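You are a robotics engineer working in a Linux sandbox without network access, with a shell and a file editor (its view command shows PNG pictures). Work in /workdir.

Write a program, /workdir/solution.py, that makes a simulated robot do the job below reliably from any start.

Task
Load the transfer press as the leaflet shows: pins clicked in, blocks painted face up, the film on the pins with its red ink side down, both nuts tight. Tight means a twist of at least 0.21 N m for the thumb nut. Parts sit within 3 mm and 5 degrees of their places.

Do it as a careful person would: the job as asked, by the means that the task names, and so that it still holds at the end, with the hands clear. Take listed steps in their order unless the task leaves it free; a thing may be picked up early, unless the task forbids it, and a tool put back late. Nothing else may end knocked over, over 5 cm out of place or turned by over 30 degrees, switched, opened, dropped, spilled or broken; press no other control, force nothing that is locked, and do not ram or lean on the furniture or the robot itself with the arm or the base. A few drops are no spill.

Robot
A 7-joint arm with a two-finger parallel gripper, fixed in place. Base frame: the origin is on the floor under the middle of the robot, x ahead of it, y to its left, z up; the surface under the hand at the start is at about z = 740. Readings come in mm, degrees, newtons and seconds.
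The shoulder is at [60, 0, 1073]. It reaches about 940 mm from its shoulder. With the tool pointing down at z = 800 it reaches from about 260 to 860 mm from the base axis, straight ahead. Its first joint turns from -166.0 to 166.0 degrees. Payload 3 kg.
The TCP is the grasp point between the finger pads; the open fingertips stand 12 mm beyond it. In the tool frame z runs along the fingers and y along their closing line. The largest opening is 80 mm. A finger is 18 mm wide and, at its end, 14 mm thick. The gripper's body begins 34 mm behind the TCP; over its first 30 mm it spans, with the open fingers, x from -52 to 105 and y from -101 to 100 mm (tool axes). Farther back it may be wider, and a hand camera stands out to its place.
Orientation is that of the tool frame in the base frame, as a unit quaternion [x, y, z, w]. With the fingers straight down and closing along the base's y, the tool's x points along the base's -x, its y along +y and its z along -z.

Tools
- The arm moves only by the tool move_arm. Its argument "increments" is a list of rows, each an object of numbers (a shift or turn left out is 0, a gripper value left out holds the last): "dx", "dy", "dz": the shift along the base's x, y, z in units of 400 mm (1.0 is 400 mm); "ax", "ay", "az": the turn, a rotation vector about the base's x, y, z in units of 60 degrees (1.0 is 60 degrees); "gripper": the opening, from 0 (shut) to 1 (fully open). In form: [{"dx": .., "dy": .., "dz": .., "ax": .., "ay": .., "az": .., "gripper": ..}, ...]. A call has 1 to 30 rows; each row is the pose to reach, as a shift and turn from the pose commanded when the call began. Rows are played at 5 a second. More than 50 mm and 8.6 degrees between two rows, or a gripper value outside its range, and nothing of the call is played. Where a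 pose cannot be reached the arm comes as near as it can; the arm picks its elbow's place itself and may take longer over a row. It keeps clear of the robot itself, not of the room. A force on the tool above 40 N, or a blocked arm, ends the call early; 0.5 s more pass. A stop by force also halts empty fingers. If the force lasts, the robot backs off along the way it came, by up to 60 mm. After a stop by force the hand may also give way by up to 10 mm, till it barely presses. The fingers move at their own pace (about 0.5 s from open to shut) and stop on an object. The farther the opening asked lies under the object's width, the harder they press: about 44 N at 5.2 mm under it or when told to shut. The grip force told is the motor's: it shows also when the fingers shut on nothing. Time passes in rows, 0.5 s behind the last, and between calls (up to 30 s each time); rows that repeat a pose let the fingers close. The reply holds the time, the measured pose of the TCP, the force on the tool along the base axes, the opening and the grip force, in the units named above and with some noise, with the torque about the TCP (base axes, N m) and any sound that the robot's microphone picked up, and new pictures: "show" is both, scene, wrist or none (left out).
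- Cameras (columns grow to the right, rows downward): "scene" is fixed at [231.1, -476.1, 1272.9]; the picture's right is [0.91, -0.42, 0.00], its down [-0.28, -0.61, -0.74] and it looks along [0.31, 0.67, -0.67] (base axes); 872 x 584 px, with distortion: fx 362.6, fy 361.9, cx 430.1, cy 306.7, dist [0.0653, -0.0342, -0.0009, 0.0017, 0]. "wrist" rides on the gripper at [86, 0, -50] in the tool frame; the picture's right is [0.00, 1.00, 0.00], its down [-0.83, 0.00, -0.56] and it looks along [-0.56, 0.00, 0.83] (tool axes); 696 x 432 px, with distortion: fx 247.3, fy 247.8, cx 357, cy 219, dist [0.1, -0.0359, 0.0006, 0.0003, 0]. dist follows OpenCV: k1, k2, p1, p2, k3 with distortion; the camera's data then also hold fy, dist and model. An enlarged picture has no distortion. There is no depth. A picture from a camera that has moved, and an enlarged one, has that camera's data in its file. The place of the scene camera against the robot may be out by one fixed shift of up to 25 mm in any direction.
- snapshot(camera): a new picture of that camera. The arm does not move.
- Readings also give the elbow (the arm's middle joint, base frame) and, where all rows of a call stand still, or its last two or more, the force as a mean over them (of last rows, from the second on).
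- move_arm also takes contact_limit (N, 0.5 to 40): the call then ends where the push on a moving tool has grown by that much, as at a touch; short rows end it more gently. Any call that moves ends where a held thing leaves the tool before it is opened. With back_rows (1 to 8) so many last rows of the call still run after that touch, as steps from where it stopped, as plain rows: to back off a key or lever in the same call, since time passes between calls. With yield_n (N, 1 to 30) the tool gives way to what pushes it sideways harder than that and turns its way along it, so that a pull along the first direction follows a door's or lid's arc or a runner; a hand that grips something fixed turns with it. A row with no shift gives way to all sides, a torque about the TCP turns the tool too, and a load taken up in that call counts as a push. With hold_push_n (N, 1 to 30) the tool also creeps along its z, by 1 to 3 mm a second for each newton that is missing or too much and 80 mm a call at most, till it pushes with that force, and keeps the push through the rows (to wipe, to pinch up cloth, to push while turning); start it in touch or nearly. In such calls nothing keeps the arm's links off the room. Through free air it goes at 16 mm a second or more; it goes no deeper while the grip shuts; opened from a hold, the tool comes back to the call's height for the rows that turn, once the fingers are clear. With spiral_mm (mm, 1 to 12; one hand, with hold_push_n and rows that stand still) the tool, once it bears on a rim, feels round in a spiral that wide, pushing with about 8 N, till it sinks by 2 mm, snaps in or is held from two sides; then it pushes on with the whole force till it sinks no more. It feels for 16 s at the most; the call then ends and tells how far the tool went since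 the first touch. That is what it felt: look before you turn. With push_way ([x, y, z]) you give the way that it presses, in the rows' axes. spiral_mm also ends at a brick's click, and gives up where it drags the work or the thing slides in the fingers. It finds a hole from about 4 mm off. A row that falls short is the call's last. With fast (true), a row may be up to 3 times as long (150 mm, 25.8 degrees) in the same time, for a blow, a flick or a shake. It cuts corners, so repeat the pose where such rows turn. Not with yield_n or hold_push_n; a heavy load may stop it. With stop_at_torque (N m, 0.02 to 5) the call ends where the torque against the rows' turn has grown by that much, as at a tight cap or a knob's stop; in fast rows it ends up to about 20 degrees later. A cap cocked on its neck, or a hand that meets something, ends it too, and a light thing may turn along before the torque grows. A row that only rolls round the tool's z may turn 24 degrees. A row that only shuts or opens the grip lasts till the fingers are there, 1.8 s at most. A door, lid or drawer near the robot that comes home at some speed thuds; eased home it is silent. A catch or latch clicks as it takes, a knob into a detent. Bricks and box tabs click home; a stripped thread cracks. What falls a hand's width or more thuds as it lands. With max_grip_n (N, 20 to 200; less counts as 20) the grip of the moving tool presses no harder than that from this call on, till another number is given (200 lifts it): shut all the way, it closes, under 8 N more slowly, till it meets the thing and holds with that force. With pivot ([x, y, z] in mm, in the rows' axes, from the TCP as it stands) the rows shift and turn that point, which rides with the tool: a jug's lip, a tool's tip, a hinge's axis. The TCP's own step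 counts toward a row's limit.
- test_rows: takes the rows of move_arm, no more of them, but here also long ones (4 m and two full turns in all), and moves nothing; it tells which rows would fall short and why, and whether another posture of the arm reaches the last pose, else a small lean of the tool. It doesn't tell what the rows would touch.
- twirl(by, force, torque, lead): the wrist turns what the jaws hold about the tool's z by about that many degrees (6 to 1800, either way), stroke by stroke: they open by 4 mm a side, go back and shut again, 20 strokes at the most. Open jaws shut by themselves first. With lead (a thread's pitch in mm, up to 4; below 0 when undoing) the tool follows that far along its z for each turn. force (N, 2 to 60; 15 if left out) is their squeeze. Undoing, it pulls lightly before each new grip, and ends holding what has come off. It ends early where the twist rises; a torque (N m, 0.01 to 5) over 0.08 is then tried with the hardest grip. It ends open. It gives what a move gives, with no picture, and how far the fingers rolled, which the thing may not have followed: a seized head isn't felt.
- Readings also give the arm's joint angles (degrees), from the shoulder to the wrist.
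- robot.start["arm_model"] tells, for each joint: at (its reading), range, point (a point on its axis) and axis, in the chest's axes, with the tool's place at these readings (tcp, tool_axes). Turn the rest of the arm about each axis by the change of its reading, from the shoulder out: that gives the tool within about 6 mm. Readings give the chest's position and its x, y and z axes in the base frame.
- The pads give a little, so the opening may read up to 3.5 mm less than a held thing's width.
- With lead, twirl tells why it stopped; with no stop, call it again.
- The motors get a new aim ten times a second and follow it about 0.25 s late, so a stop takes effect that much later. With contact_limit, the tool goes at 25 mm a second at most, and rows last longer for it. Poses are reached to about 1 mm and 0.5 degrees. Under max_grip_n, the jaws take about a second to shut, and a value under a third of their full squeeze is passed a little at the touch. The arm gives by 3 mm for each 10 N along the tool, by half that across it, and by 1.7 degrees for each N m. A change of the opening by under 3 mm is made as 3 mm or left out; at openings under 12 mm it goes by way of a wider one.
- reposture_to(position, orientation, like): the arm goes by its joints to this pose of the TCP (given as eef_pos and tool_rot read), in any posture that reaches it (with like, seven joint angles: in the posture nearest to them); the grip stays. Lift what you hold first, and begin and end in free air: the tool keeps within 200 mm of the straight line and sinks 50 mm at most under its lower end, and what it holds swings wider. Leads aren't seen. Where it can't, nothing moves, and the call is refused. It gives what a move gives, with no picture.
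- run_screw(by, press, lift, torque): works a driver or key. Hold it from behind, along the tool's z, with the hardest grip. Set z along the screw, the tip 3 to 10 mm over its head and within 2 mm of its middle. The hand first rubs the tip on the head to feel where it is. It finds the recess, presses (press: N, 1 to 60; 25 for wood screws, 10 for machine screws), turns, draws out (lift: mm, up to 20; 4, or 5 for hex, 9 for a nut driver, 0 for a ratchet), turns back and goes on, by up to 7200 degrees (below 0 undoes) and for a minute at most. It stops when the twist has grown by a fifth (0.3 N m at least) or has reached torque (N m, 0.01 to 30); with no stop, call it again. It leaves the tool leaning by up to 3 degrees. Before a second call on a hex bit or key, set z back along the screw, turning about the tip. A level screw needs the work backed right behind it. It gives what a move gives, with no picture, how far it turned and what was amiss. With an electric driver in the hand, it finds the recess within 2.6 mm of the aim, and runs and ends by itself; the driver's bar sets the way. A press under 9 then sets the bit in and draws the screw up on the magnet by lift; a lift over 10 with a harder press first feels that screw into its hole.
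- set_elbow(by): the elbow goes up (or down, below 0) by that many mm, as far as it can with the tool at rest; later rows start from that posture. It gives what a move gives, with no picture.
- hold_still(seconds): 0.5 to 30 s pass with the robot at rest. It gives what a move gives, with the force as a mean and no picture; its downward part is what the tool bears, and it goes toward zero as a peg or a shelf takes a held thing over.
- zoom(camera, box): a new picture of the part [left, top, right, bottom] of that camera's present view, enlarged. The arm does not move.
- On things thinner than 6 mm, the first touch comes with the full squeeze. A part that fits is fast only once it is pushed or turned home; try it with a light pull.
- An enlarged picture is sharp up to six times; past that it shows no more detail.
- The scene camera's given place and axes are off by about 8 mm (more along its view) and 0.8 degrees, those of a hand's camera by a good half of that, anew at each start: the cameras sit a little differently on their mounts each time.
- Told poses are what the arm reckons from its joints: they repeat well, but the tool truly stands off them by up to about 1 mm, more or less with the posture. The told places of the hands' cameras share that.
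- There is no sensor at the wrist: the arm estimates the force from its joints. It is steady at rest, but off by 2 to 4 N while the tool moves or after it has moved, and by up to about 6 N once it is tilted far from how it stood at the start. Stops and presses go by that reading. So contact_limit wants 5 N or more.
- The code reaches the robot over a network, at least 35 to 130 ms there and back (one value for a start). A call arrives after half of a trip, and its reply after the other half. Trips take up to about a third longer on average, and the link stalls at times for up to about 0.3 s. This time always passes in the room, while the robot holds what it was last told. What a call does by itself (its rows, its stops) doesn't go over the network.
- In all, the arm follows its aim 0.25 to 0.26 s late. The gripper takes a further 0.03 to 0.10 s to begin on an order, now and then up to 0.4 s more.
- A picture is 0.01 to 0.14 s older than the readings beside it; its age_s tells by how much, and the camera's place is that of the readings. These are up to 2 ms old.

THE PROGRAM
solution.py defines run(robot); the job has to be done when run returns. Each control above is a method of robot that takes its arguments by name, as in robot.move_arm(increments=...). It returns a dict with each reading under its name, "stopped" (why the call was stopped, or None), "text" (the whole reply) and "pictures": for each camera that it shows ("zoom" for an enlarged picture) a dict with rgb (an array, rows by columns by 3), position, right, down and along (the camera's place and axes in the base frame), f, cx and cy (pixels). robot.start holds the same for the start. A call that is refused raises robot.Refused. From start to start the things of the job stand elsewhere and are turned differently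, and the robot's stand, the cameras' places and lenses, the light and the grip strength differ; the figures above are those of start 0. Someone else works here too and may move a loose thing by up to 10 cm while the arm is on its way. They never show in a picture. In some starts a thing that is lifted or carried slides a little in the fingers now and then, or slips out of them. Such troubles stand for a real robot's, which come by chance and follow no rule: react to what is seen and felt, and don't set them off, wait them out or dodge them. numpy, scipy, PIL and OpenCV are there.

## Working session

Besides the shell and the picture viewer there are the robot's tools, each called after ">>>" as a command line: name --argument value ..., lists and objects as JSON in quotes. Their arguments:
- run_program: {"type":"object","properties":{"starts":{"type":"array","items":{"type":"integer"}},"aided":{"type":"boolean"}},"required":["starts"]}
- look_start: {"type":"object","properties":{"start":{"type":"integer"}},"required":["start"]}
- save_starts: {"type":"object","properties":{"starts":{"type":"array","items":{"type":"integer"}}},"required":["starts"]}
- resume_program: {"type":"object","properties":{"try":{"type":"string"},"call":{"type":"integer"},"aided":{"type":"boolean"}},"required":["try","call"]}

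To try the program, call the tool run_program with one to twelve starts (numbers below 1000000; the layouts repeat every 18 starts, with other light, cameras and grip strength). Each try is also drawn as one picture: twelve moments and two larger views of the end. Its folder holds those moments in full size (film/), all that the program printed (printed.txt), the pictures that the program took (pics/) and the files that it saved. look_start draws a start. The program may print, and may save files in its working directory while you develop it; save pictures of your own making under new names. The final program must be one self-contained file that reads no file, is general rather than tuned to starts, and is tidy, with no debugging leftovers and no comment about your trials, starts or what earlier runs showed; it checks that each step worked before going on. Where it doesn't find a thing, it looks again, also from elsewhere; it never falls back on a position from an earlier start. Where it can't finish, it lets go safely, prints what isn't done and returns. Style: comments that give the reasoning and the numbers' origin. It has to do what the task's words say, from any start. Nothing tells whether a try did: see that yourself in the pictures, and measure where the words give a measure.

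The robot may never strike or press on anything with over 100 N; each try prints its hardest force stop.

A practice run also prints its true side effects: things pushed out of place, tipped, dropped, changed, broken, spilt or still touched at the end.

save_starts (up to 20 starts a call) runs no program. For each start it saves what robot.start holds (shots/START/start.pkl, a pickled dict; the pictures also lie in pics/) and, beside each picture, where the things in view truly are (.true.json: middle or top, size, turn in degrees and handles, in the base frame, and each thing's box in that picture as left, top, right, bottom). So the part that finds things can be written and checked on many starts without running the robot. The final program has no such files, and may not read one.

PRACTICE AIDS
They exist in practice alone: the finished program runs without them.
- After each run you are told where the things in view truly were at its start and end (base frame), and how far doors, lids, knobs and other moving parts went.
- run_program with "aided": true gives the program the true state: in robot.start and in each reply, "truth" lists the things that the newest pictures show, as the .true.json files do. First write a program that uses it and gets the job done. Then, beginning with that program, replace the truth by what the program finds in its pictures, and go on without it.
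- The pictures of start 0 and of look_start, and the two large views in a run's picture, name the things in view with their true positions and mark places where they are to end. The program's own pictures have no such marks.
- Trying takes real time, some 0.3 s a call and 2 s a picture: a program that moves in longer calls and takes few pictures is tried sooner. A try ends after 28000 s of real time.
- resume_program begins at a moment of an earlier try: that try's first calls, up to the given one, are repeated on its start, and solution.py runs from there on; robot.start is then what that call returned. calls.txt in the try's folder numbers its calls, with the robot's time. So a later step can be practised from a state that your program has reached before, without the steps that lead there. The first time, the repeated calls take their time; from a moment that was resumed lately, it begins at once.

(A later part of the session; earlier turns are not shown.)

```bash
cd /workdir; cat src/50_bench.py src/55_parts.py src/60_cell.py
```

```text
# ---------------------------------------------------------------------------------------------
# Finding the press, which gives the frame for everything else.
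# ---------------------------------------------------------------------------------------------

def patch(at, x, y=None, z=0.0):
    """Points round the rim of a rectangle +-x, +-y in the frame `at`."""
    y = x if y is None else y
    return apply(at, [(i * x, j * y, z) for i in (-1, 0, 1) for j in (-1, 0, 1)])


def levelled(at):
    """The pose stood square on the bench."""
    return shift(*at[:2, 3], BENCH_Z) @ turn(Z, heading(at[:3, 0]))


def spot_press(view):
    """The press's rough pose from one wide picture, with its support; the best green patch wins."""
    frame, mm = shift(400, 0, BENCH_Z + BED), 4
    image, valid, _ = view.plan(frame, (700, 1000), mm)
    red, green, blue = np.moveaxis(image + 8, 2, 0)
    # The press is the only green thing on the bench, but the leaflet has pictures of it.
    share = cv2.blur((valid & (green > 1.02 * red) & (green > 1.02 * blue)).astype(np.float32), (25, 25))
    best = (np.eye(4), 0.0)
    for _ in range(6):
        _, most, _, (u, v) = cv2.minMaxLoc(share)
        if most < 0.3:
            break
        cv2.circle(share, (u, v), 22, 0, -1)
        place = frame @ shift(u * mm - 700, v * mm - 1000, -BED)
        # Its front faces the robot, give or take a quarter turn.
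        facing = heading(place[:3, 3]) - 90
        guesses = [place @ turn(Z, facing + a) for a in range(-90, 90, 3)]
        for _, guess in search([view], PRESS, guesses, 100, 2.0, keep=2):
            best = max(best, fit([view], PRESS, guess, (5, 5, 5, 0, 0, 2), 3), key=lambda f: f[1])
    return best


def calibrate(views, press, correction):
    """Fit the press's pose and the camera's seat on the hand to several pictures at once."""
    def model(x):
        return press @ twist(x[:6]), [view.told @ correction @ twist(x[6:]) for view in views]

    # The camera's told place is off by some 5 mm and 0.5 degrees.
    x, _ = adjust(views, PRESS, model, (5, 5, 0, 0, 0, 1, 5, 5, 5, 0.5, 0.5, 0.5), 1.0)
    return press @ twist(x[:6]), correction @ twist(x[6:])


def sight_press(view, press, reach):
    """The press's pose as this one picture has it, with its support."""
    guesses = [press @ turn(Z, a) @ shift(z=z) for a in (-1, -0.5, 0, 0.5, 1) for z in range(-16, 17, 4)]
    return max((fit([view], PRESS, guess, (5, 5, 5, 0.5, 0.5, 1), 1.5)
                for _, guess in search([view], PRESS, guesses, reach, 0.7)), key=lambda f: f[1])


def seat_from_sightings(views, sightings, press):
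    """A first seat of the camera: the one that brings the single sightings together."""
    corners = patch(np.eye(4), 100, 40, BED)

    def misses(x):
        return np.concatenate([(apply(view.told @ twist(x[6:]) @ inv(view.camera) @ seen, corners)
                                - apply(press @ twist(x[:6]), corners)).ravel() for view, seen in zip(views, sightings)]
                              + [x / (10, 10, 0.03, 0.03, 0.03, 5, 5, 5, 5, 0.5, 0.5, 0.5)])

    x = least_squares(misses, np.zeros(12), loss="soft_l1").x
    return press @ shift(*x[:2]) @ turn(Z, x[5]), twist(x[6:])


# ---------------------------------------------------------------------------------------------
# Finding the loose parts.
# ---------------------------------------------------------------------------------------------

def lowest(solids):
    return (solids.poses[:, 2, 3] - solids.extent(np.tile(Z, (len(solids.round), 1, 1)))[:, 0]).min()


def near(solids, point, reach):
    gaps = solids.gaps(Solids([rod(1, (point[2] - 1, point[2] + 1), *point[:2])]))
    return Solids(itertools.compress(solids, gaps < reach))


def lay(shape, at, floor):
    """The pose raised or lowered until the thing just touches the height `floor`."""
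    return shift(z=floor - lowest(shape.solids.moved(at))) @ at


def tilt(at):
    return angle_between(at[:3, 2], Z)


def rests(shape, *ways):
    """Poses of a thing on a floor at z = 0; each way is a tilt and the headings to try."""
    return shape, [lay(shape, turn(Z, yaw) @ turn(Y, tip), 0) for tip, yaws in ways for yaw in yaws]


SMALL = (PIN, COLLAR, NUT)
# The ways that things lie, the usual ones first. Discs also stand on their rim or lean on a neighbour.
RESTS = [rests(COLLAR, (0, [0])), rests(NUT, (0, [0]), (180, [0])), rests(PIN, (90, range(0, 360, 5))),
         rests(NUT, (35, range(0, 360, 15))), rests(COLLAR, (90, range(0, 180, 6))),
         rests(NUT, (90, range(0, 360, 8)), (145, range(0, 360, 15))), rests(COLLAR, (35, range(0, 360, 20))),
         *(rests(shape, (0, range(0, 180, 2))) for shape in (BLOCK, PLATEN, BOARD, HOLDER))]


def floor_at(solids, point):
    """The height of the highest broad and level top under a point; 0 beyond the bench."""
    local = np.einsum("sji,sj->si", solids.poses[:, :3, :3], point - solids.poses[:, :3, 3])
    halves = solids.halves[:, :2]
    under = (np.abs(local[:, :2]) < halves).all(1) & (halves.min(1) > 20) & (solids.poses[:, 2, 2] > 0.999)
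    return round((solids.poses[under, 2, 3] + solids.halves[under, 2]).max(initial=0), 1)


def clashes(shape, at, known):
    """Whether a thing would be inside another. The solids have no holes, so pegs and studs are left out."""
    mine, others = (Solids(solid for solid in solids if not solid[2] or solid[1][0] > 5)
                    for solids in (shape.solids.moved(at), known))
    return mine.gaps(others).min() < -3.5


def fits_in(shape, at, known):
    """Whether a thing could lie there: on a floor, and not inside anything else."""
    return abs(lowest(shape.solids.moved(at)) - floor_at(known, at[:3, 3])) < 3 and not clashes(shape, at, known)


def floors_near(known, place, reach):
    """The floors at the bench's height or above it; none is higher than the loaded press."""
    floors = {floor_at(known, point) for point in patch(shift(*place), reach)}
    return {floor for floor in floors if BENCH_Z - 1 < floor < BENCH_Z + 85}


def come_to_rest(views, shape, at, blockers, reach):
    """Fit a thing that touches a floor. Within 12 degrees of lying square, it does lie square."""
    floor = lowest(shape.solids.moved(at))
    if abs(tilt(at) - 90 * round(tilt(at) / 90)) > 12:
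        at = lay(shape, fit(views, shape, at, (3, 3, 0.5, 10, 10, 10), reach, blockers)[0], floor)
    square = 90 * round(tilt(at) / 90)
    if abs(tilt(at) - square) > 12:
        return fit(views, shape, at, (3, 3, 0.7, 5, 5, 5), reach / 2, blockers)
    axis = (turn(Z, heading(at[:3, 2])) @ turn(Y, square))[:3, 2]
    at = lay(shape, pose((swing(at[:3, 2], axis) @ at)[:3, :3], at[:3, 3]), floor)
    return fit(views, shape, at, (3, 3, 0.3, 0, 0, 5), reach, blockers)


def verdict(views, shape, at, known):
    """The support of a pose in several views. They disagree by up to 1 mm, so each may shift it a little."""
    shares = [len(visible_edges(view, shape, at, known)) + 1 for view in views]
    return np.average([fit([view], shape, at, (0.6, 0.6, 0, 0, 0, 1), 1.2, known)[1] for view in views], weights=shares)


def polish(views, shape, at, known):
    """The best pose, with its support, close to a rough one."""
    mm, step = (0.3, 1.5) if shape in SMALL else (0.7, 0.5)
    found = []
    # A pin's pegs differ by 2 mm in thickness only, so it is tried both ways round.
    for flip in (0, 180) if shape is PIN else (0,):
        guesses = [about(at[:3, 3], turn(Z, flip + step * k)) @ at for k in range(-3, 4)]
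        rest, score = come_to_rest(views, shape, search(views, shape, guesses, 8 * mm, mm, 1)[0][1], known, 2.5 * mm)
        found.append((rest, verdict(views, shape, rest, known) if len(views) > 1 else score))
    return max(found, key=lambda f: f[1])


Sighting = collections.namedtuple("Sighting", "support shape at")


def identify(views, place, reach, shapes, known):
    """The best Sighting of one of the shapes within `reach` of a place on a floor."""
    best = Sighting(0, None, None)
    for shape, ways in RESTS:
        if shape in shapes and best.support < 0.8:
            # A thing that lies beside a higher floor may seem to be on it, and the other way round.
            floors = floors_near(known, place, 10) if shape in SMALL else {BENCH_Z}
            rough = [found for floor in floors for found in search(
                views, shape, [shift(*place[:2], floor) @ way for way in ways], reach,
                0.5 if shape in SMALL else 1.2, min(len(ways), 4))]
            for _, at in sorted(rough, key=lambda f: -f[0])[:4]:
                at, score = polish(views, shape, at, known)
                if score > best.support and fits_in(shape, at, known):
                    best = Sighting(score, shape, at)
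                if best.support > 0.8:
                    break
    return best


def identify_fallen(views, place, reach, shape, known):
    """The best Sighting of a thing that may have come to lie anyhow. It takes two views at least."""
    # With 30 pixels to the thing's radius, these steps leave its outline two pixels off at most.
    mm = max(0.7, shape.radius / 30)
    tips = [turn(Y, tip) for tip in range(0, 181, 15)] if shape in SMALL else [
        turn(axis, tip) for axis in (X, Y) for tip in range(-90, 91, 15)]
    ways = [turn(Z, yaw) @ way for way in (lay(shape, tip, 0) for tip in tips) for yaw in range(0, 360, 6)]
    best = Sighting(0, None, None)
    for floor in floors_near(known, place, shape.radius):
        for _, at in search(views, shape, [shift(*place[:2], floor) @ way for way in ways], reach, mm, 8):
            # A pin's pegs are nearly alike, so it is tried both ways round.
            for at in (at, at @ turn(Y, 180)) if shape is PIN else (at,):
                for width in (4 * mm, 2 * mm):
                    at = fit(views, shape, at, (width, width, 2 * width, 8, 8, 5), width, known)[0]
                if shape.solids.moved(at).gaps(known).min() < 4 and not clashes(shape, at, known):
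                    best = max(best, Sighting(verdict(views, shape, at, known), shape, at), key=lambda s: s.support)
    return best


def best_views(views, points, known, count):
    """The views that show most of the points, and show them largest."""
    shares = [(view.sees(points) & ~known.hide(points, view.eye)).mean() for view in views]
    order = np.argsort([-share ** 2 * view.scale(points[0]) for share, view in zip(shares, views)])
    return [views[i] for i in order[:count] if shares[i] > 0.3]


def lumps(views, frame, half, floors, known, radius=NUT.radius):
    """Places in a patch where edges crowd that nothing known accounts for, as (density, place),
    the densest first. `radius` is that of the thing sought."""
    found, mm = [], max(1.3, radius / 30)
    size = int(radius / mm) + 1
    disc = cv2.getStructuringElement(cv2.MORPH_ELLIPSE, (2 * size + 1,) * 2).astype(np.float32)
    for floor in floors:
        edges = seen = 0
        for view in views:
            maps, valid, grid = view.edges(shift(z=floor + 8 - frame[2, 3]) @ frame, half, mm, floor, known)
            # Squared, since stains and soft shadows have many faint edges.
            edges, seen = edges + np.square(maps), seen + valid
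        seen = cv2.filter2D(seen.astype(np.float32), -1, disc) + 0.3 * disc.sum()
        edges = np.array([np.maximum(cv2.filter2D(e, -1, disc), 0) / seen for e in edges])
        # Edges that run at right angles to one another count most: a mere line has none.
        density = (np.sqrt(edges * np.roll(edges, DIRECTIONS // 2, 0)) + edges / 2).mean(0) * size / 14
        for v, u in np.argwhere((density == cv2.dilate(density, disc.astype(np.uint8))) & (density > 0.004)):
            r = size * 2 // 3
            around = np.s_[max(0, v - r):v + r + 1, max(0, u - r):u + r + 1]
            weight = np.maximum(density[around] - density[v, u] / 2, 0)
            found.append((density[v, u], np.average(grid[around].reshape(-1, 3), 0, weight.ravel())))
    return sorted(found, key=lambda f: -f[0])


def landing(view, point, known):
    """Where the line of sight through a point comes within 8 mm of something under it."""
    points = np.array([view.at_height(point, z) for z in BENCH_Z + np.arange(100, 7, -2)])
    return points[np.r_[known.hide(points - 8 * Z, points)[:-1], True].argmax()]


def find_large(views, shape, tiles, reach, known, tries):
    """Sightings of a large thing on the bench within `reach` of the tiles' middles, the best first."""
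    ways = next(ways for kind, ways in RESTS if kind is shape)
    rough = []
    for tile in tiles:
        seeing = best_views(views, patch(shift(*tile), reach / 2, z=18), Solids(), 3)
        if seeing:
            rough += search(seeing, shape, [shift(*tile) @ way for way in ways], reach, 2.0, 4, 25, known)
    chosen = []
    for _, at in sorted(rough, key=lambda f: -f[0]):
        if len(chosen) < tries and fits_in(shape, at, known) and all(distance(at, other) > 6 for other in chosen):
            chosen.append(at)
    found = []
    for at in chosen:
        # Far-apart views disagree by a mm or two, so each one judges for itself.
        fits = [polish([view], shape, at, known) for view in best_views(views, apply(at, shape.edges[:, :3]), known, 2)]
        if fits:
            found.append(Sighting(np.mean([f[1] for f in fits]), shape, max(fits, key=lambda f: f[1])[0]))
    return sorted(found, key=lambda f: -f.support)


def blueness(view, block):
    """The colour of a block's top: above 0 for blue, far below for yellow, and white between."""
    red, _, blue = np.median(view.colours(patch(block, 14, 24, 9)), 0) + 5
    return np.log(blue / red)


# ---------------------------------------------------------------------------------------------
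# The robot at the bench: what stands where, and getting about without touching it.
# ---------------------------------------------------------------------------------------------

def hand_down(yaw, lean=0.0, slope=0.0):
    """A tool pose whose camera looks along `yaw`. Leaning raises the camera's side; `slope` is the closing line's."""
    return turn(Z, yaw) @ turn(X, slope) @ turn(Y, lean) @ DOWN


# The arm lags and cuts corners by some mm at speed, so it crosses the bench with this much room.
ROOMY = 14
# Loose parts may have been moved since they were seen; none but the film is taller than this.
CLUTTER = Solids([box((-400, 400), (-215, 254), (0, 42))])

Held = collections.namedtuple("Held", "name shape hold")      # `hold` is its pose in the tool frame


class Cell:
    def __init__(self, robot):
        self.robot, self.arm = robot, Arm(robot)
        self.press = self.bench = None       # the press is loose; the bench's frame is where it first stood
        self.things = {}                     # name: (shape, pose)
        self.held = None
        self.scene_correction = np.eye(4)

    def covers(self, without=()):
        return Solids(solid for name, (shape, at) in self.things.items() if name not in without
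                      for solid in shape.solids.moved(at))

    def obstacles(self, without=()):
        return PRESS.solids.moved(self.press) + ROOM.moved(self.bench) + self.covers(without)

    def posture(self, tool, obstacles, joints=None):
        """Joints for a tool pose at which wrist and forearm touch nothing; or None."""
        kinematics = self.arm.kinematics
        joints = kinematics.natural(tool) if joints is None else kinematics.solve(tool, joints)
        if joints is None or (kinematics.links(joints).gaps(obstacles + kinematics.BODY).min() < 5
                              or PALM.moved(tool).gaps(kinematics.BODY).min() < 20):
            return None
        return joints

    def body(self, opening):
        """The hand with what it holds, in the tool frame."""
        held = self.held.shape.solids.moved(self.held.hold) if self.held else Solids()
        return PALM + fingers(opening) + held

    def way_out(self, tool, body, obstacles):
        """The nearest pose, straight from `tool`, above which the way up is free; or None."""
        # The hand may stay as close to things as it is, but come no closer.
        least = min(3, self.clearance([tool], body, obstacles) - 0.5)
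        ways = [-tool[:3, 2]] + [turn(Z, a)[:3, 0] for a in range(0, 360, 45)]
        for step in [np.zeros(3)] + [length * way for length in (25, 50, 90) for way in ways]:
            out = shift(*step) @ tool
            if (self.clearance([tool, out, shift(z=150) @ out], body, obstacles) > least
                    and (not step.any() or self.posture(out, obstacles) is not None)):
                return out
        return None

    def travel(self, target, opening=None):
        """Go to a pose, getting out from under things first and in under them last."""
        arm, obstacles = self.arm, self.obstacles()
        bodies = self.body(arm.width), self.body(arm.width if opening is None else opening)
        first, last = (self.way_out(t, body, obstacles) for t, body in zip((arm.tool, target), bodies))
        if last is None or self.posture(target, obstacles) is None:
            raise Trouble("a pose is out of reach")
        # The arm lets its elbow sink sideways over time, but the plans reckon with it up.
        if abs(arm.joints[2]) > 25:
            arm.note(self.robot.set_elbow(by=200))
            dbg("elbow", arm.joints)
        if first is not None and distance(first, arm.tool) > 1:
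            arm.go([first], mm=10)
        way = opening, bodies[0] + bodies[1], obstacles
        if not self.cross(last, *way):
            dbg("HUB", rel(self, arm.tool), arm.joints, rel(self, target))
            if not self.cross(self.hub(arm.joints[6]), *way):
                arm.follow([shift(z=max(0, BENCH_Z + 230 - arm.tool[2, 3])) @ arm.tool], mm=20, opening=opening)
            self.reposture(self.hub(self.posture(last, obstacles)[6]))
            if not self.cross(last, *way):
                raise Trouble("there is no free way to a pose")
        if distance(last, target) > 1:
            arm.go([target], mm=10)

    def hub(self, roll):
        """A pose high over the press's front, where the arm has room to unwind its last joint to `roll`."""
        place = shift(*apply(self.bench, (0, -90, 330)))
        kinematics = self.arm.kinematics
        return place @ hand_down(kinematics.swivel(place) - np.clip(roll, *kinematics.range[6] + (25, -25)))

    def cross(self, target, opening, body, obstacles):
        """Up, across and down by the lowest way that is clear, so that nothing has far to fall.
        Returns whether there is one."""
        arm, goal = self.arm, self.arm.kinematics.natural(target)
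        if goal is None:
            return False
        # The hand turns as it would if all joints ran evenly, which is the way that they allow.
        count = max(steps_between(arm.tool, target, 30, 7), int(np.abs(goal - arm.joints).max() / 8))
        parts = np.arange(1, count + 1) / count
        turns = [arm.kinematics.forward(arm.joints + p * (goal - arm.joints))[0] for p in parts[:-1]] + [target]
        start, end = arm.tool[:3, 3], target[:3, 3]
        for height in [None, *np.arange(max(start[2], end[2]), 1200, 15)]:
            a, b = (start, end) if height is None else (np.r_[start[:2], height], np.r_[end[:2], height])
            across = [pose(t[:3, :3], a + p * (b - a)) for t, p in zip([arm.tool] + turns, np.r_[0, parts])]
            if distance(arm.tool, target) > 60 and self.clearance(across, body, CLUTTER.moved(self.bench)) < 3:
                continue
            if self.clearance(across, body, obstacles) > ROOMY and self.reaches(across + [target], obstacles):
                if distance(arm.tool, across[0]) > 1:
                    arm.go(across[:1], mm=20)
                arm.go(across[1:], opening=opening)
                if distance(target, across[-1]) > 1:
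                    arm.go([target], mm=20)
                return True
        return False

    @staticmethod
    def clearance(way, body, obstacles):
        return min(body.moved(t).gaps(obstacles).min() for t in way[:1] + cut(way, 12, 6))

    def reaches(self, way, obstacles):
        joints = self.arm.joints
        for t in cut([self.arm.tool] + way, 40, 15):
            joints = self.posture(t, obstacles, joints)
            if joints is None:
                return False
        return True

    def reposture(self, target):
        like = self.arm.kinematics.natural(target)
        try:
            self.arm.note(self.robot.reposture_to(
                position=target[:3, 3].tolist(), like=(self.arm.joints if like is None else like).tolist(),
                orientation=Rotation.from_matrix(target[:3, :3]).as_quat().tolist()))
        except self.robot.Refused as refusal:
            raise Trouble(f"the arm cannot change its posture ({refusal})")

    def lookout(self, point, away, yaw, slant=0.0, covers=Solids()):
        """A reachable pose whose camera is `away` from a point and sees it `slant` off plumb.

        The camera looks along `yaw` if it can and `covers` hide nothing, else as near to that as it can."""
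        obstacles, hand, choices = self.obstacles(), PALM + fingers(80), []
        marks = patch(shift(*point), 10)
        for back, off, more in itertools.product((0, 40, 80, 140), range(-180, 180, 20), (0, 15, 30, 45)):
            if slant + more <= 50:
                # At a lean of 34 degrees the camera looks straight down; less spares the reach.
                tool = hand_down(yaw + off, 20 - slant - more)
                eye = point + (away + back) * (turn(Z, yaw + off) @ turn(Y, -slant - more))[:3, 2]
                tool[:3, 3] = eye - tool[:3, :3] @ MOUNT[:3, 3]
                choices.append((back + abs(off) / 2 + 3 * more + 400 * covers.hide(marks, eye).mean(), tool))
        for _, tool in sorted(choices, key=lambda choice: choice[0]):
            if (self.arm.kinematics.may_reach(tool) and hand.moved(tool).gaps(obstacles).min() > 20
                    and self.posture(tool, obstacles) is not None and self.way_out(tool, hand, obstacles) is not None):
                return tool
        raise Trouble("there is no place to look from")

    def look(self, at, half, *viewpoint):
        """An enlarged picture of the patch +-half round the pose `at`."""
        self.travel(self.lookout(at[:3, 3], *viewpoint))
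        view = self.arm.zoom(patch(at, *half))
        view.subject = at, half
        return view

    def scene_view(self, points):
        """An enlarged picture from the fixed camera that takes in the points."""
        lens = View(self.robot.start["pictures"]["scene"], self.scene_correction)
        self.arm.note(self.robot.hold_still(seconds=0.5))
        reply = self.robot.zoom(camera="scene", box=lens.frame_round(points))
        return View(reply["pictures"]["zoom"], self.scene_correction, (PALM + fingers(self.arm.width)).moved(self.arm.tool))

    @property
    def facing(self):
        return heading(self.bench[:3, 1])

    def find_press(self):
        arm, start = self.arm, self.robot.start["pictures"]
        self.press, score = spot_press(arm.view(start["wrist"]))
        if score < 0.7:
            self.press, score = max((self.press, score), spot_press(View(start["scene"])), key=lambda f: f[1])
        # Failing that, look round from high above everything.
        for yaw in (45, 0, 90, -45, -90):
            if score > 0.6:
                break
            arm.go([shift(z=1150 - arm.tool[2, 3]) @ arm.tool])
            self.reposture(turn(Z, yaw) @ shift(480, 0, 1150) @ DOWN)
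            self.press, score = spot_press(arm.snapshot())
        if score <= 0.6:
            raise Trouble("the press is nowhere in sight")
        self.press[2, 3] = BENCH_Z
        self.bench = self.press
        overall = self.scene_view(patch(self.press, 190, 110, BED))
        # Until the bench has been looked over, all beside the press counts as tall as the film.
        self.things["unseen"] = (Shape([box((side * 130, side * 420), (-220, 200), (0, 160)) for side in (-1, 1)]), self.press)
        views, sightings = [], []
        # Views from several sides tell the camera's seat from the press's place; those from over
        # its two ends tell its heading from a roll of the camera.
        for x, yaw, slant in ((0, 0, 0), (70, 70, 20), (70, 0, 35), (-70, 0, 0), (-70, -70, 20), (0, -140, 0)):
            self.travel(self.lookout(apply(self.press, (x, 0, BED + 15)), 270, self.facing + yaw, slant))
            view = arm.zoom(patch(self.press, 150, 75, BED + 15))
            seen, score = sight_press(view, self.press, 15 if views else 60)
            if score > 0.6:
                if not views:
                    self.press = self.bench = levelled(seen)
                views.append(view)
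                sightings.append(seen)
        if len(views) < 3:
            raise Trouble("the press could not be made out from close by")
        self.press, arm.correction = calibrate(views, *seat_from_sightings(views, sightings, self.press))
        self.bench = self.press
        # The fixed camera's told place may be out by 33 mm; the press shows by how much.
        seen, score = sight_press(overall, self.press, 45)
        if score > 0.6:
            self.scene_correction = inv(overall.told) @ self.press @ inv(seen) @ overall.told
        dbg("scene", score, untwist(inv(self.press) @ seen))
        dbg("calibrated", untwist(self.press), untwist(arm.correction), [support([v], PRESS, self.press) for v in views])
        dbg("  per view", np.array([untwist(inv(self.press @ shift(z=BED)) @ fit([v], PRESS, self.press, (1, 1, 1, .1, .1, .1), .5)[0] @ shift(z=BED))[:3] for v in views]).ravel())
```

```bash
cd /workdir; cat src/65_finder.py src/70_grips.py
```

```text
# ---------------------------------------------------------------------------------------------
# Looking the bench over.
# ---------------------------------------------------------------------------------------------

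PARTS = {"first pin": PIN, "second pin": PIN, "white block": BLOCK, "yellow block": BLOCK, "blue block": BLOCK,
         "film": FILM, "platen": PLATEN, "first collar": COLLAR, "second collar": COLLAR,
         "first nut": NUT, "second nut": NUT}
# Patches that cover the bench round the press: middle, half sizes, and a heading of the camera
# that keeps the hand off the wall and the leaflet.
ZONES = [(-265, -115, 145, 110, 0), (-305, 135, 100, 130, 90), (-10, -135, 150, 90, 0),
         (230, -120, 150, 105, 0), (305, 90, 110, 170, 60)]
BENCH_MIDDLE, BENCH_HALF = (0, 20), (400, 235)
SURE, LIKELY = 0.78, 0.55                    # support of a thing seen beyond doubt, and of one seen well enough


class Lost(Trouble):
    """A part is not where it was seen, or no longer in the hand."""


def credible(sighting):
    """A shiny pin mirrors the bench, so that much of its outline fades."""
    return sighting.support > (0.45 if sighting.shape is PIN else LIKELY)


def corners(shape, at, margin):
    points = apply(at, shape.edges[:, :3])
    return np.vstack([points + margin * way for way in (X, -X, Y, -Y, Z, -Z)])


class Finder(Cell):
    def __init__(self, robot):
        super().__init__(robot)
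        self.placed = set()
        self.hues = {}                       # the blueness of each block

    def overview(self, *offsets):
        return [self.look(self.bench @ shift(x, y, 8), half, 310, self.facing + yaw + offset)
                for x, y, *half, yaw in ZONES for offset in offsets]

    def survey(self):
        """Find everything on the bench; what two views of each zone leave out is sought from more sides."""
        views, tried = [], []
        for offsets in ((0, 60), (-60,), (150,)):
            views += self.overview(*offsets)
            self.find_furniture(views)
            if "film" in self.things:
                self.find_blocks(views)
                self.find_small(views, self.bench @ shift(*BENCH_MIDDLE), BENCH_HALF, tried)
            if all(name in self.things for name in PARTS):
                return
        if "unseen" in self.things:
            raise Trouble("the film is nowhere in sight")

    def sight_large(self, views, shape, count=1):
        known = self.obstacles(without=["unseen"])
        tiles = [apply(self.bench, (x, y, 0)) for x in (-300, -100, 100, 300) for y in (-120, 20, 160)]
        found = []
        for sighting in find_large(views, shape, tiles, 100, known, count + 2):
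            if sighting.support > LIKELY and fits_in(shape, sighting.at, known):
                found.append(sighting.at)
                known += shape.solids.moved(sighting.at)
        return found

    def find_furniture(self, views):
        for name, shape in (("platen", PLATEN), ("board", BOARD), ("holder", HOLDER)):
            for at in [] if name in self.things else self.sight_large(views, shape)[:1]:
                self.things[name] = (shape, at)
        if "holder" in self.things and "film" not in self.things:
            self.find_film()

    def find_film(self):
        """The film stands in the holder's slot, holes down. From above, the holder's ends are unclear."""
        holder = self.things["holder"][1]
        if holder[:3, 1] @ self.bench[:3, 1] < 0:
            holder = holder @ turn(Z, 180)
        upright = shift(z=67) @ turn(X, -90)
        known = self.obstacles(without=["unseen", "holder", "film"])
        for slant, yaw in ((45, 0), (35, 30), (35, -30)):
            self.travel(self.lookout(apply(holder, (0, 0, 60)), 270, heading(holder[:3, 1]) + yaw, slant))
            view = self.arm.zoom(np.vstack([patch(holder @ upright, 135, 85), patch(holder, 135, 40)]))
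            guesses = [holder @ shift(x) @ upright for x in range(-32, 33, 8)]
            film, score = best_fit([view], FILM, guesses, (5, 5, 0.5, 3, 3, 2), 5, known + HOLDER.solids.moved(holder))
            dbg("film", score, rel(self, film)); keep(view, [(FILM, film)])
            if score > LIKELY:
                red, green, _ = np.median(view.colours(patch(film @ shift(y=-53), 90, 15)), 0)
                along = (inv(holder) @ film)[0, 3]
                guesses = [holder @ shift(along + x) for x in (-6, 0, 6)]
                holder, score = best_fit([view], HOLDER, guesses, (3, 2, 0, 0, 0, 1), 3, known + FILM.solids.moved(film))
                dbg("holder", score, rel(self, holder), red, green)
                self.things.update(film=(FILM, film if red > green else film @ turn(Y, 180)), holder=(HOLDER, holder))
                self.things.pop("unseen", None)
                return

    def find_blocks(self, views):
        """At first the three blocks are told apart by their order in colour, later by the colours noted."""
        missing = [name for name, shape in PARTS.items() if shape is BLOCK and name not in self.things]
        found = self.sight_large(views, BLOCK, len(missing))[:3] if missing else []
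        hues = [np.mean([blueness(view, at) for view in best_views(views, patch(at, 14, 24, 9), Solids(), 2)]) for at in found]
        dbg("hues", hues)
        if not self.hues and len(found) == 3:
            self.hues = dict(zip(("yellow block", "white block", "blue block"), sorted(hues)))
        for at, hue in zip(found, hues) if self.hues else ():
            name = min(self.hues, key=lambda name: abs(self.hues[name] - hue))
            if name not in self.placed:
                self.things[name] = (BLOCK, at)

    def find_small(self, views, frame, half, tried):
        """Find the pins, collars and nuts that are missing, in a patch of the views. `tried` gathers
        the places that have had a closer look."""
        def missing():
            return {PARTS[name] for name in PARTS if name not in self.things} & set(SMALL)

        def fresh(place):
            return all(np.linalg.norm(place - other) > 12 for other in tried)

        grid = apply(frame, [(x, y, 0) for x in range(-half[0], half[0], 20) for y in range(-half[1], half[1], 20)])
        # First what is plain to see; with that masked out, what needs a closer look; then on top of other things.
        for closer, highest in ((False, 16), (True, 16), (True, 85)):
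            known, shapes, hints = self.obstacles(), missing() - (set() if closer else {PIN}), []
            floors = {floor for p in grid for floor in [floor_at(known, p)] if 0 <= floor - BENCH_Z <= highest}
            floors = floors if highest > 16 else {min(floors, default=BENCH_Z), max(floors, default=BENCH_Z)}
            for place in filter(fresh, lumps(views, frame, half, floors, known)[:8] if shapes else ()):
                seeing = best_views(views, patch(shift(*place), 15), known, 1)
                hints += [(identify(seeing, place, 15, shapes, known), place)] if seeing else []
            for seen, place in sorted(hints, key=lambda hint: -hint[0].support):
                dbg("lump", apply(inv(self.bench), place), seen.support, seen.shape and sname(seen.shape))
                if seen.support < SURE:
                    if not (closer and missing() and fresh(place)):
                        continue
                    tried.append(place)
                    seen = self.inspect(seen.at[:3, 3] if seen.support > 0.45 else place, 15, missing(), self.obstacles())
                if seen.shape in missing() and credible(seen) and fits_in(*seen[1:], self.obstacles()):
                    self.things[next(name for name in PARTS if PARTS[name] is seen.shape and name not in self.things)] = seen[1:]
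                    tried.append(seen.at[:3, 3])

    def inspect(self, place, reach, shapes, known):
        """Look at a place from close by, and from more sides while it is not clear what lies there."""
        size = max(np.ptp(shape.edges[:, :3]) for shape in shapes) / 2 + reach + 8
        views, seen = [], Sighting(0, None, None)
        for yaw, slant in ((0, 0), (100, 25), (-100, 25)):
            try:
                views.append(self.look(shift(*place), (size, size), 100 + 1.2 * size, self.facing + yaw, slant,
                                       near(known, place, 200)))
            except Trouble:
                continue
            seen = identify(views, place, reach, shapes, known)
            dbg("inspect", len(views), seen.support, seen.shape and (sname(seen.shape), rel(self, seen.at)))
            keep(views[-1], [seen[1:]] if seen.shape else [])
            # A pin's shadow has the pin's outline; only a second view shows which of them is raised.
            if seen.support > SURE or len(views) > 1 and not 0.35 < seen.support < 0.65:
                break
        return seen

    def locate(self, name, last):
        """Search for a part that has gone: round its last place, then all over the bench."""
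        shape, tried = PARTS[name], []
        self.things.pop(name, None)
        frame = pose(self.bench[:3, :3], (*last[:2, 3], BENCH_Z))
        for attempt in range(3):
            if attempt:
                frame, half = self.bench @ shift(*BENCH_MIDDLE), BENCH_HALF
                views = self.overview(*((0, 60), (-60, 150))[attempt - 1]) + [self.look(self.press @ shift(z=BED), (150, 90), 280, self.facing)]
            else:
                half = (130, 130)
                views = [self.look(frame, half, 310, self.facing + yaw) for yaw in (0, 80)]
            if shape in SMALL:
                self.find_small(views, frame, half, tried)
            elif shape is BLOCK:
                self.find_blocks(views)
            else:
                self.find_furniture(views)
            if name in self.things:
                return
        raise Trouble(f"the {name} is nowhere in sight")

    def examine(self, name):
        """A part's pose from a fresh, close look."""
        if name not in self.things:
            self.locate(name, self.bench)
        for _ in range(3):
            shape, at = self.things.pop(name)
            if shape is FILM:
                self.things["film"] = (shape, at)
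                self.find_film()
                return self.things["film"][1]
            self.things["unseen"] = (shape, at)
            seen = self.inspect(at[:3, 3], 12, {shape}, self.obstacles(without=["unseen"]))
            del self.things["unseen"]
            if credible(seen):
                self.things[name] = seen[1:]
                return seen.at
            self.locate(name, at)
        raise Trouble(f"the {name} cannot be made out")

    def confirm(self, name):
        """A part's pose as seen from the hand that hovers over it."""
        shape, at = self.things[name]
        view, known = self.arm.zoom(corners(shape, at, 6)), self.obstacles(without=[name])
        guesses = [shift(x, y) @ at for x, y in ((0, 0), (1.5, 0), (-1.5, 0), (0, 1.5), (0, -1.5))]
        seen, score = best_fit([view], shape, guesses, (1.5, 1.5, 0.3, 0, 0, 2), 1.5, known)
        dbg("confirm", name, score, untwist(seen @ inv(at))[5], (seen - at)[:3, 3]); keep(view, [(shape, seen)])
        if score < 0.35:
            raise Lost(f"the {name} is no longer where it was")
        return seen


# ---------------------------------------------------------------------------------------------
# Ways to take hold of each part. Each has a cost, which says how far it is from the plain way.
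# ---------------------------------------------------------------------------------------------

# `hold` is the part's pose in the tool frame once the fingers have shut on its `width`. A `rough`
# grip shifts or turns the part as it shuts, so it only serves to get it out of a tight place.
Grip = collections.namedtuple("Grip", "cost tool hold opening width rough")

# Beyond -30 degrees the camera, and beyond 45 the hand's back, would meet the bench.
LEANS = (0, 10, -10, 17, -17, 24, -24, 30, -30, 38, 45)
# A pin has to turn by 90 degrees. Taken at these leans it goes in at -20 to -28, where the palm
# clears the studs; for that the pin has to lie on something, or the palm meets the bench.
PIN_LEANS = (70, 66, 62)


def level_grips(at, point, width, yaws, slides, tips, leans=LEANS, cost=0.0, aside=0.0, rough=False):
    """Grips at a point with the closing line level and the fingertips no lower than `tips`."""
    for yaw, lean in itertools.product(yaws, leans):
        hand, (ahead, across, _) = hand_down(yaw, lean)[:3, :3], turn(Z, yaw)[:3, :3].T
        height = max(point[2], tips + TIP * np.cos(np.radians(lean)) + 9 * abs(np.sin(np.radians(lean))))
        for slide in slides:
            tool = pose(hand, np.r_[point[:2], height] + slide * ahead)
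            for price, spare in ((0, 11), (4, 6.5)):
                yield Grip(cost + abs(lean) / 3 + abs(slide - slides[0]) + price, shift(*aside * across) @ tool,
                           inv(tool) @ at, min(80, width + spare + 2 * abs(aside)), width, rough)


def squared(at):
    """A round part's pose with its y level, so that only its heading and tilt are left."""
    return shift(*at[:3, 3]) @ turn(Z, heading(at[:3, 2])) @ turn(Y, tilt(at))


def disc_grips(shape, at):
    """Grips across a collar or a nut; only one that lies flat can be taken from any side."""
    centre, width = at[:3, 3], 2 * shape.solids.halves[0, 0]
    tips = lowest(shape.solids.moved(at)) + 1.5
    if 10 < tilt(at) < 170:
        yaws = heading(at[:3, 2]) + np.array([0, 180])
        for rise in (0, 5):
            yield from level_grips(squared(at), centre, width, yaws, (0, 4, -4), tips + rise, cost=rise)
    else:
        for yaw in range(0, 360, 10):
            turned = shift(*centre) @ turn(Z, yaw) @ turn(Y, 180 * round(tilt(at) / 180))
            yield from level_grips(turned, centre, width, [yaw], (0, 4, -4), tips)


def pin_grips(at):
    centre, along, tips = at[:3, 3], heading(at[:3, 2]), at[2, 3] - 5.5
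    yield from level_grips(squared(at), centre, 14, (along, along + 180), (0, 4, -4), tips)
    # Held towards its thin end, so that the fingertips stay above the press as it goes in.
    yield from level_grips(squared(at), centre, 14, [along], (11,), tips, PIN_LEANS)


def film_grips(at):
    """Grips on the faces of the film's red tab, coming in askew: the wrist cannot bend far
    enough to offer it to the press from straight ahead."""
    for side, slant in itertools.product((1, -1), range(-75, 76, 15)):
        hand = shift(80 * np.sin(np.radians(slant)), -63) @ turn(Z, slant) @ pose(np.c_[side * X, -side * Z, Y])
        yield Grip(abs(abs(slant) - 30) / 5, at @ hand, inv(hand), 22, 2, False)


def grips_for(shape, at):
    """The grips that leave a part as it lies until the fingers have shut."""
    along = heading(at[:3, 0])
    if shape is FILM:
        return list(film_grips(at))
    if shape is PLATEN:
        # Along its 69 mm handle; off the middle only where the reach is short.
        return list(level_grips(at, apply(at, (0, 0, 11)), 20, (along, along + 180), (0, 8, -8, 16, -16, 24, -24), at[2, 3]))
    if shape is BLOCK:
        # The fingertips stay at least 8 mm up its side, to end above the pocket's rim.
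        return [grip for width, yaw in ((69.8, along), (44.8, along + 90)) for rise in (0, 3) for grip in level_grips(
            at, at[:3, 3], width, (yaw, yaw + 180), (0, 5, -5, 10, -10), at[2, 3] - 1 + rise, LEANS[:7], 2 * rise)]
    return list(pin_grips(at) if shape is PIN else disc_grips(shape, at))


def rough_grips(shape, at):
    """Grips on a small part from any side: the pads turn it square or hold it by friction. Where
    the palm has no room over it, the hand stands aside and one finger sweeps it to the other."""
    solids, centre = shape.solids.moved(at), at[:3, 3]
    for skew in range(0, 360, 9):
        yaw = heading(at[:3, 2]) + skew
        across = turn(Z, yaw)[:3, 1]
        width = 2 * max(np.abs((solids.poses[:, :3, 3] - centre) @ across)
                        + solids.extent(np.tile(across, (len(solids.round), 1, 1)))[:, 0])
        off_square = min(abs((skew + 90) % 180 - 90), abs(skew % 180 - 90) + 10)
        for aside in (0, 8, -8, 16, -16, 24, -24):
            if width + 2 * abs(aside) < 74:
                yield from level_grips(squared(at), centre, width, [yaw], (0, 4, -4), lowest(solids) + 1.5,
                                       cost=8 + off_square / 2 + abs(aside) / 2, aside=aside, rough=True)
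```

```bash
cd /workdir; cat src/80_handling.py
```

```text
# ---------------------------------------------------------------------------------------------
# Picking up and putting down.
# ---------------------------------------------------------------------------------------------

Plan = collections.namedtuple("Plan", "cost grip goal")
RELEASE = 6.5                                # the fingers open by this much to let a part go


class Stuck(Trouble):
    """No grip on a part is free."""


def kind_of(grip):
    return (np.round(grip.hold, 2) + 0).tobytes()


class Handler(Finder):
    def strain(self, tool, opening, obstacles):
        """The cost of a hand pose: tight gaps, joints near their limits; infinite if impossible."""
        kinematics = self.arm.kinematics
        if tool[2, 2] > -0.1 or not kinematics.may_reach(tool):
            return np.inf
        hand = fingers(opening) + PALM
        wanted = np.r_[[1, 1, 2] * 2, [2] * len(PALM.round)]
        spare = np.inf
        for rise in (0, 3, 15, 30):
            gaps = hand.moved(shift(z=rise) @ tool).gaps(obstacles) - wanted
            if gaps.min() < 0:
                return np.inf
            # The floor under the fingertips is known well, so their margin is judged 3 mm higher up.
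            if rise == 3:
                spare = min(gaps[:6].min(), gaps[6:].min() / 2.5)
        joints = self.posture(tool, obstacles)
        if joints is None or self.posture(shift(z=45) @ tool, obstacles, joints) is None:
            return np.inf
        return 6 * max(0, 3 - spare) + max(0, 25 - kinematics.ease(joints)) / 2 + abs(joints[6] + 45) / 60

    def plan(self, name, grips, goals, without=None):
        """The cheapest grip on a part that serves one of the (cost, pose) goals; or None."""
        shape, at = self.things[name]
        others = self.obstacles(without=[name, without])
        here, beside = near(others, at[:3, 3], 450) + shape.solids.moved(at), near(others, at[:3, 3], 110)
        served, best, goals = {}, Plan(np.inf, None, None), sorted(goals, key=lambda goal: goal[0])
        for grip in sorted(grips, key=lambda grip: grip.cost) if goals else ():
            # Trying a kind of grip on all goals takes a good part of a second.
            if len(served) > (40 if best.grip else 150):
                break
            if grip.cost + served.get(kind_of(grip), goals[0])[0] >= best.cost:
                continue
            cost = grip.cost + self.strain(grip.tool, grip.opening, here)
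            # Nothing else may lie between the fingers.
            if cost < best.cost and jaws(grip.opening).moved(grip.tool).gaps(beside).min() > 0.5:
                if kind_of(grip) not in served:
                    served[kind_of(grip)] = self.serve(grip, goals, others)
                price, goal = served[kind_of(grip)]
                if cost + price < best.cost and self.way_out(
                        shift(z=30) @ grip.tool, PALM + fingers(grip.opening), here) is not None:
                    best = Plan(cost + price, grip, goal)
        return best if best.grip else None

    def serve(self, grip, goals, obstacles):
        """The cheapest goal for a part in this grip, with its cost."""
        best = (np.inf, None)
        for cost, goal in goals:
            # A search for the very best would take long, and a few points make no difference.
            if cost < best[0] - 3:
                cost += self.strain(goal @ inv(grip.hold), grip.width + RELEASE, obstacles)
                best = min(best, (cost, goal), key=lambda g: g[0])
        return best

    def perches(self, name, goals):
        """Ways to lay a pin on a front corner of the press, from where it can be taken for the goals."""
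        others, lying = self.obstacles(without=[name]), lay(PIN, turn(Y, 90), 0)
        useful = [(grip.cost + self.serve(grip, goals, others)[0], grip) for grip in grips_for(PIN, lying)
                  if grip.opening > 24 and grip.cost >= min(PIN_LEANS) / 3]
        perches = []
        for side, (x, y), yaw in itertools.product((1, -1), ((119, -43), (123, -47)), range(0, 360, 10)):
            perch = self.press @ shift(side * x, y, BED) @ turn(Z, yaw) @ lying
            if PIN.solids.moved(shift(z=3) @ perch).gaps(others).min() > 2.9:
                perches.append((min((cost + self.strain(perch @ inv(grip.hold), grip.opening, others)
                                     for cost, grip in useful if cost < np.inf), default=np.inf), perch))
        return [perch for perch in perches if perch[0] < np.inf]

    def parks(self, name, shun=None):
        """Ways to lay a part on the bench's front strip where it is easy to take again, not near `shun`."""
        shape, at = self.things[name]
        others = self.obstacles(without=[name])
        spots = [self.bench @ shift(x, y) for x in range(-360, 370, 15) for y in range(-170, -100, 15)]
        columns = Solids(rod(1, (BENCH_Z + 1, BENCH_Z + 220), *spot[:2, 3]) for spot in spots)
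        room = columns.gaps(Solids(solid for solid in others if solid[0][2, 3] > BENCH_Z)) - {PIN: 20, BLOCK: 41}.get(shape, 16)
        merit = np.minimum(room, 40) - [distance(spot, at) / 30 + 100 * (shun is not None and distance(spot, shun) < 90)
                                        for spot in spots]
        resting = lay(shape, turn(Y, 90 if shape is PIN else 0), 0)
        plain = min(grips_for(shape, resting), key=lambda grip: grip.cost)
        # A disc that is let go within 35 degrees of flat falls flat, and can then be taken from any side.
        flat = [(abs(tip) / 2, tip + flip) for tip in (0, 12, -12, 24, -24, 35, -35)
                for flip in {COLLAR: (0, 180), NUT: (0,)}.get(shape, ())]
        # A nut that lies upside down is stood on its rim, which it falls onto from 105 degrees.
        unchanged = (25, min(tilt(at), 105 if shape is NUT else 180)) if flat else (0, 0)
        parks, chosen = [], []
        for i in np.argsort(-merit):
            if room[i] > 3 and len(chosen) < 3 and all(distance(spots[i], other) > 50 for other in chosen):
                places = [spots[i] @ turn(Z, yaw) @ resting for yaw in range(0, 360, 20)]
                strains = [self.strain(place @ inv(plain.hold), plain.opening, others) for place in places]
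                chosen += [spots[i]] * int(min(strains) < np.inf)
                for k, place in enumerate(places):
                    ways = [(price + min(strains), tip) for price, tip in flat]
                    ways.append((unchanged[0] + min(strains[k], strains[k - len(places) // 2]), unchanged[1]))
                    parks += [(merit.max() - merit[i] + price, lay(shape, place @ turn(Y, tip), BENCH_Z))
                              for price, tip in ways if price < np.inf]
        return parks

    def next_move(self, name, goals):
        """What to move next, and how, to bring a part nearer to its goals; and whether that reaches one."""
        def all_grips(name):
            shape, at = self.things[name]
            return grips_for(shape, at) + (list(rough_grips(shape, at)) if shape in SMALL else [])

        shape, at = self.things[name]
        grips = grips_for(shape, at)
        plan = self.plan(name, grips, goals)
        if plan:
            return name, plan, True
        if shape is PIN:
            plan = self.plan(name, grips, self.perches(name, goals))
        if not plan and shape not in (FILM, PLATEN):
            grips, goals = all_grips(name), self.parks(name)
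            plan = self.plan(name, grips, goals)
        if plan:
            return name, plan, False
        neighbours = [other for other in self.things if PARTS.get(other) in (*SMALL, BLOCK)
                      and other != name and other not in self.placed and distance(self.things[other][1], at) < 130]
        for other in sorted(neighbours, key=lambda other: distance(self.things[other][1], at)):
            if self.plan(name, grips, goals, without=other):
                plan = self.plan(other, all_grips(other), self.parks(other, shun=at))
                if plan:
                    return other, plan, False
        raise Stuck(f"there is no way to take hold of the {name}")

    def fetch(self, name, goals):
        """Get a part into the hand for one of the goals; it or a neighbour may have to be shifted first."""
        for _ in range(6):
            self.examine(name)
            moved, plan, final = self.next_move(name, goals)
            if moved != name:
                self.examine(moved)
                moved, plan, final = self.next_move(name, goals)
            self.pick(moved, plan.grip)
            if final:
                return plan
            self.put_down(plan)
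        raise Trouble(f"the {name} will not lie as it is needed")

    def pick(self, name, grip):
        arm, (shape, at) = self.arm, self.things[name]
        dbg("pick", name, rel(self, at), "tool", rel(self, grip.tool), "cost", grip.cost, "open", grip.opening, "rough" * grip.rough)
        self.travel(shift(z=30) @ grip.tool, grip.opening)
        tool = self.confirm(name) @ inv(at) @ grip.tool
        arm.go([shift(z=20) @ tool], mm=10)
        arm.settle(shift(z=20) @ tool)
        if self.lower(tool, 0, 8) > 1.5:
            raise Lost(f"the fingers met something on the way to the {name}")
        hold = inv(arm.tool) @ tool @ grip.hold
        hold[1, 3] = grip.hold[1, 3]
        # In small steps, so that a part that is swept along is not flung.
        for opening in np.arange(grip.opening - 5, grip.width, -5) if grip.rough else ():
            arm.grip(opening)
        show(self, "grip", arm.grip(0, max_grip_n=200))
        # The pads give by up to 3.5 mm.
        if not (3 if grip.rough else max(0.5, grip.width - 4)) < arm.width < grip.width + 2:
            arm.grip(grip.opening)
            raise Lost(f"the fingers did not shut on the {name}")
        self.held, self.grip_width = Held(name, shape, hold), arm.width
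        self.taken = Plan(0, grip, arm.tool @ hold)
        del self.things[name]
        way = -30 * at[:3, 1] if shape is FILM else 15 * Z
        reply = arm.follow([shift(*way) @ arm.tool], mm=4, contact_limit=15)
        show(self, "lift", reply)
        self.feel()

    def feel(self):
        """The fingers shut altogether when a part leaves them. It then lies about under the hand."""
        if self.held and self.arm.width < min(self.grip_width / 2, 4):
            (name, shape, hold), self.held = self.held, None
            self.things[name] = (shape, shift(*(self.arm.tool @ hold)[:2, 3], BENCH_Z + 8))
            raise Lost(f"the {name} slipped out of the fingers")

    def lower(self, target, beyond, limit=6, mm=2):
        """Down to a pose and `beyond`, till something is touched. Returns the height left over."""
        reply = self.arm.follow([shift(z=-beyond) @ target], mm=mm, contact_limit=limit)
        show(self, "lower", reply)
        self.feel()
        return self.arm.tool[2, 3] - target[2, 3]

    def see_held(self, also=()):
        """Measure how the part sits in the fingers now. Returns the picture, which shows `also` too."""
        arm, (name, shape, hold) = self.arm, self.held
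        view = arm.zoom(np.vstack([corners(shape, arm.tool @ hold, 6), *also]))
        self.feel()
        # Between flat pads a part can only slide and turn in their plane.
        found = []
        for slide in [(0, 0, 0), *itertools.product((-5, 0, 5), (-5, 0, 5), (-10, 0, 10))]:
            guess = view.tool @ twist((slide[0], 0, slide[1], 0, slide[2], 0)) @ hold
            found.append(fit([view], shape, guess, (2, 0.4, 2, 0.7, 4, 0.7), 2.0, self.obstacles(), view.tool))
            if found[0][1] > 0.7:
                break
        at, score = max(found, key=lambda f: f[1])
        dbg("held", name, score, len(found), untwist(inv(view.tool) @ at @ inv(hold))[3:], (inv(view.tool) @ at - hold)[:3, 3])
        keep(view, [(shape, at), (PRESS, self.press, (0, 255, 0), self.obstacles() + shape.solids.moved(at))])
        if score > 0.4:
            self.held = Held(name, shape, inv(view.tool) @ at)
        return view

    def bring_over(self, plan, height, marks=()):
        """Hold the part `height` above its goal, true to the press as seen at the marks. Returns the tool's goal."""
        arm, goal = self.arm, plan.goal
        self.travel(shift(z=height) @ goal @ inv(self.held.hold))
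        if not plan.grip.rough:
            view = self.see_held(marks)
        if len(marks):
            covers = self.covers() + self.held.shape.solids.moved(view.tool @ self.held.hold)
            seen, score = fit([view], PRESS, self.press, (0.7, 0.7, 0.3, 0, 0, 0), 1.5, covers)
            dbg("press seen", score, untwist(inv(self.press) @ seen)[:3])
            if score > 0.5 and distance(seen, self.press) < 2.5:
                goal = seen @ inv(self.press) @ goal
        tool = goal @ inv(self.held.hold)
        arm.settle(shift(z=height) @ tool)
        self.feel()
        return tool

    def let_go(self, at):
        arm, (name, shape, _) = self.arm, self.held
        arm.relieve()
        self.things[name], self.held = (shape, at), None
        arm.grip(min(80, arm.width + RELEASE + 1))
        arm.go([shift(z=30) @ arm.tool], mm=8)

    def put_down(self, plan):
        dbg("put down", self.held.name, rel(self, plan.goal), "tool", rel(self, plan.goal @ inv(plan.grip.hold)), plan.cost)
        self.lower(self.bring_over(plan, 12), 3, 5, 1)
        self.let_go(plan.goal)
```

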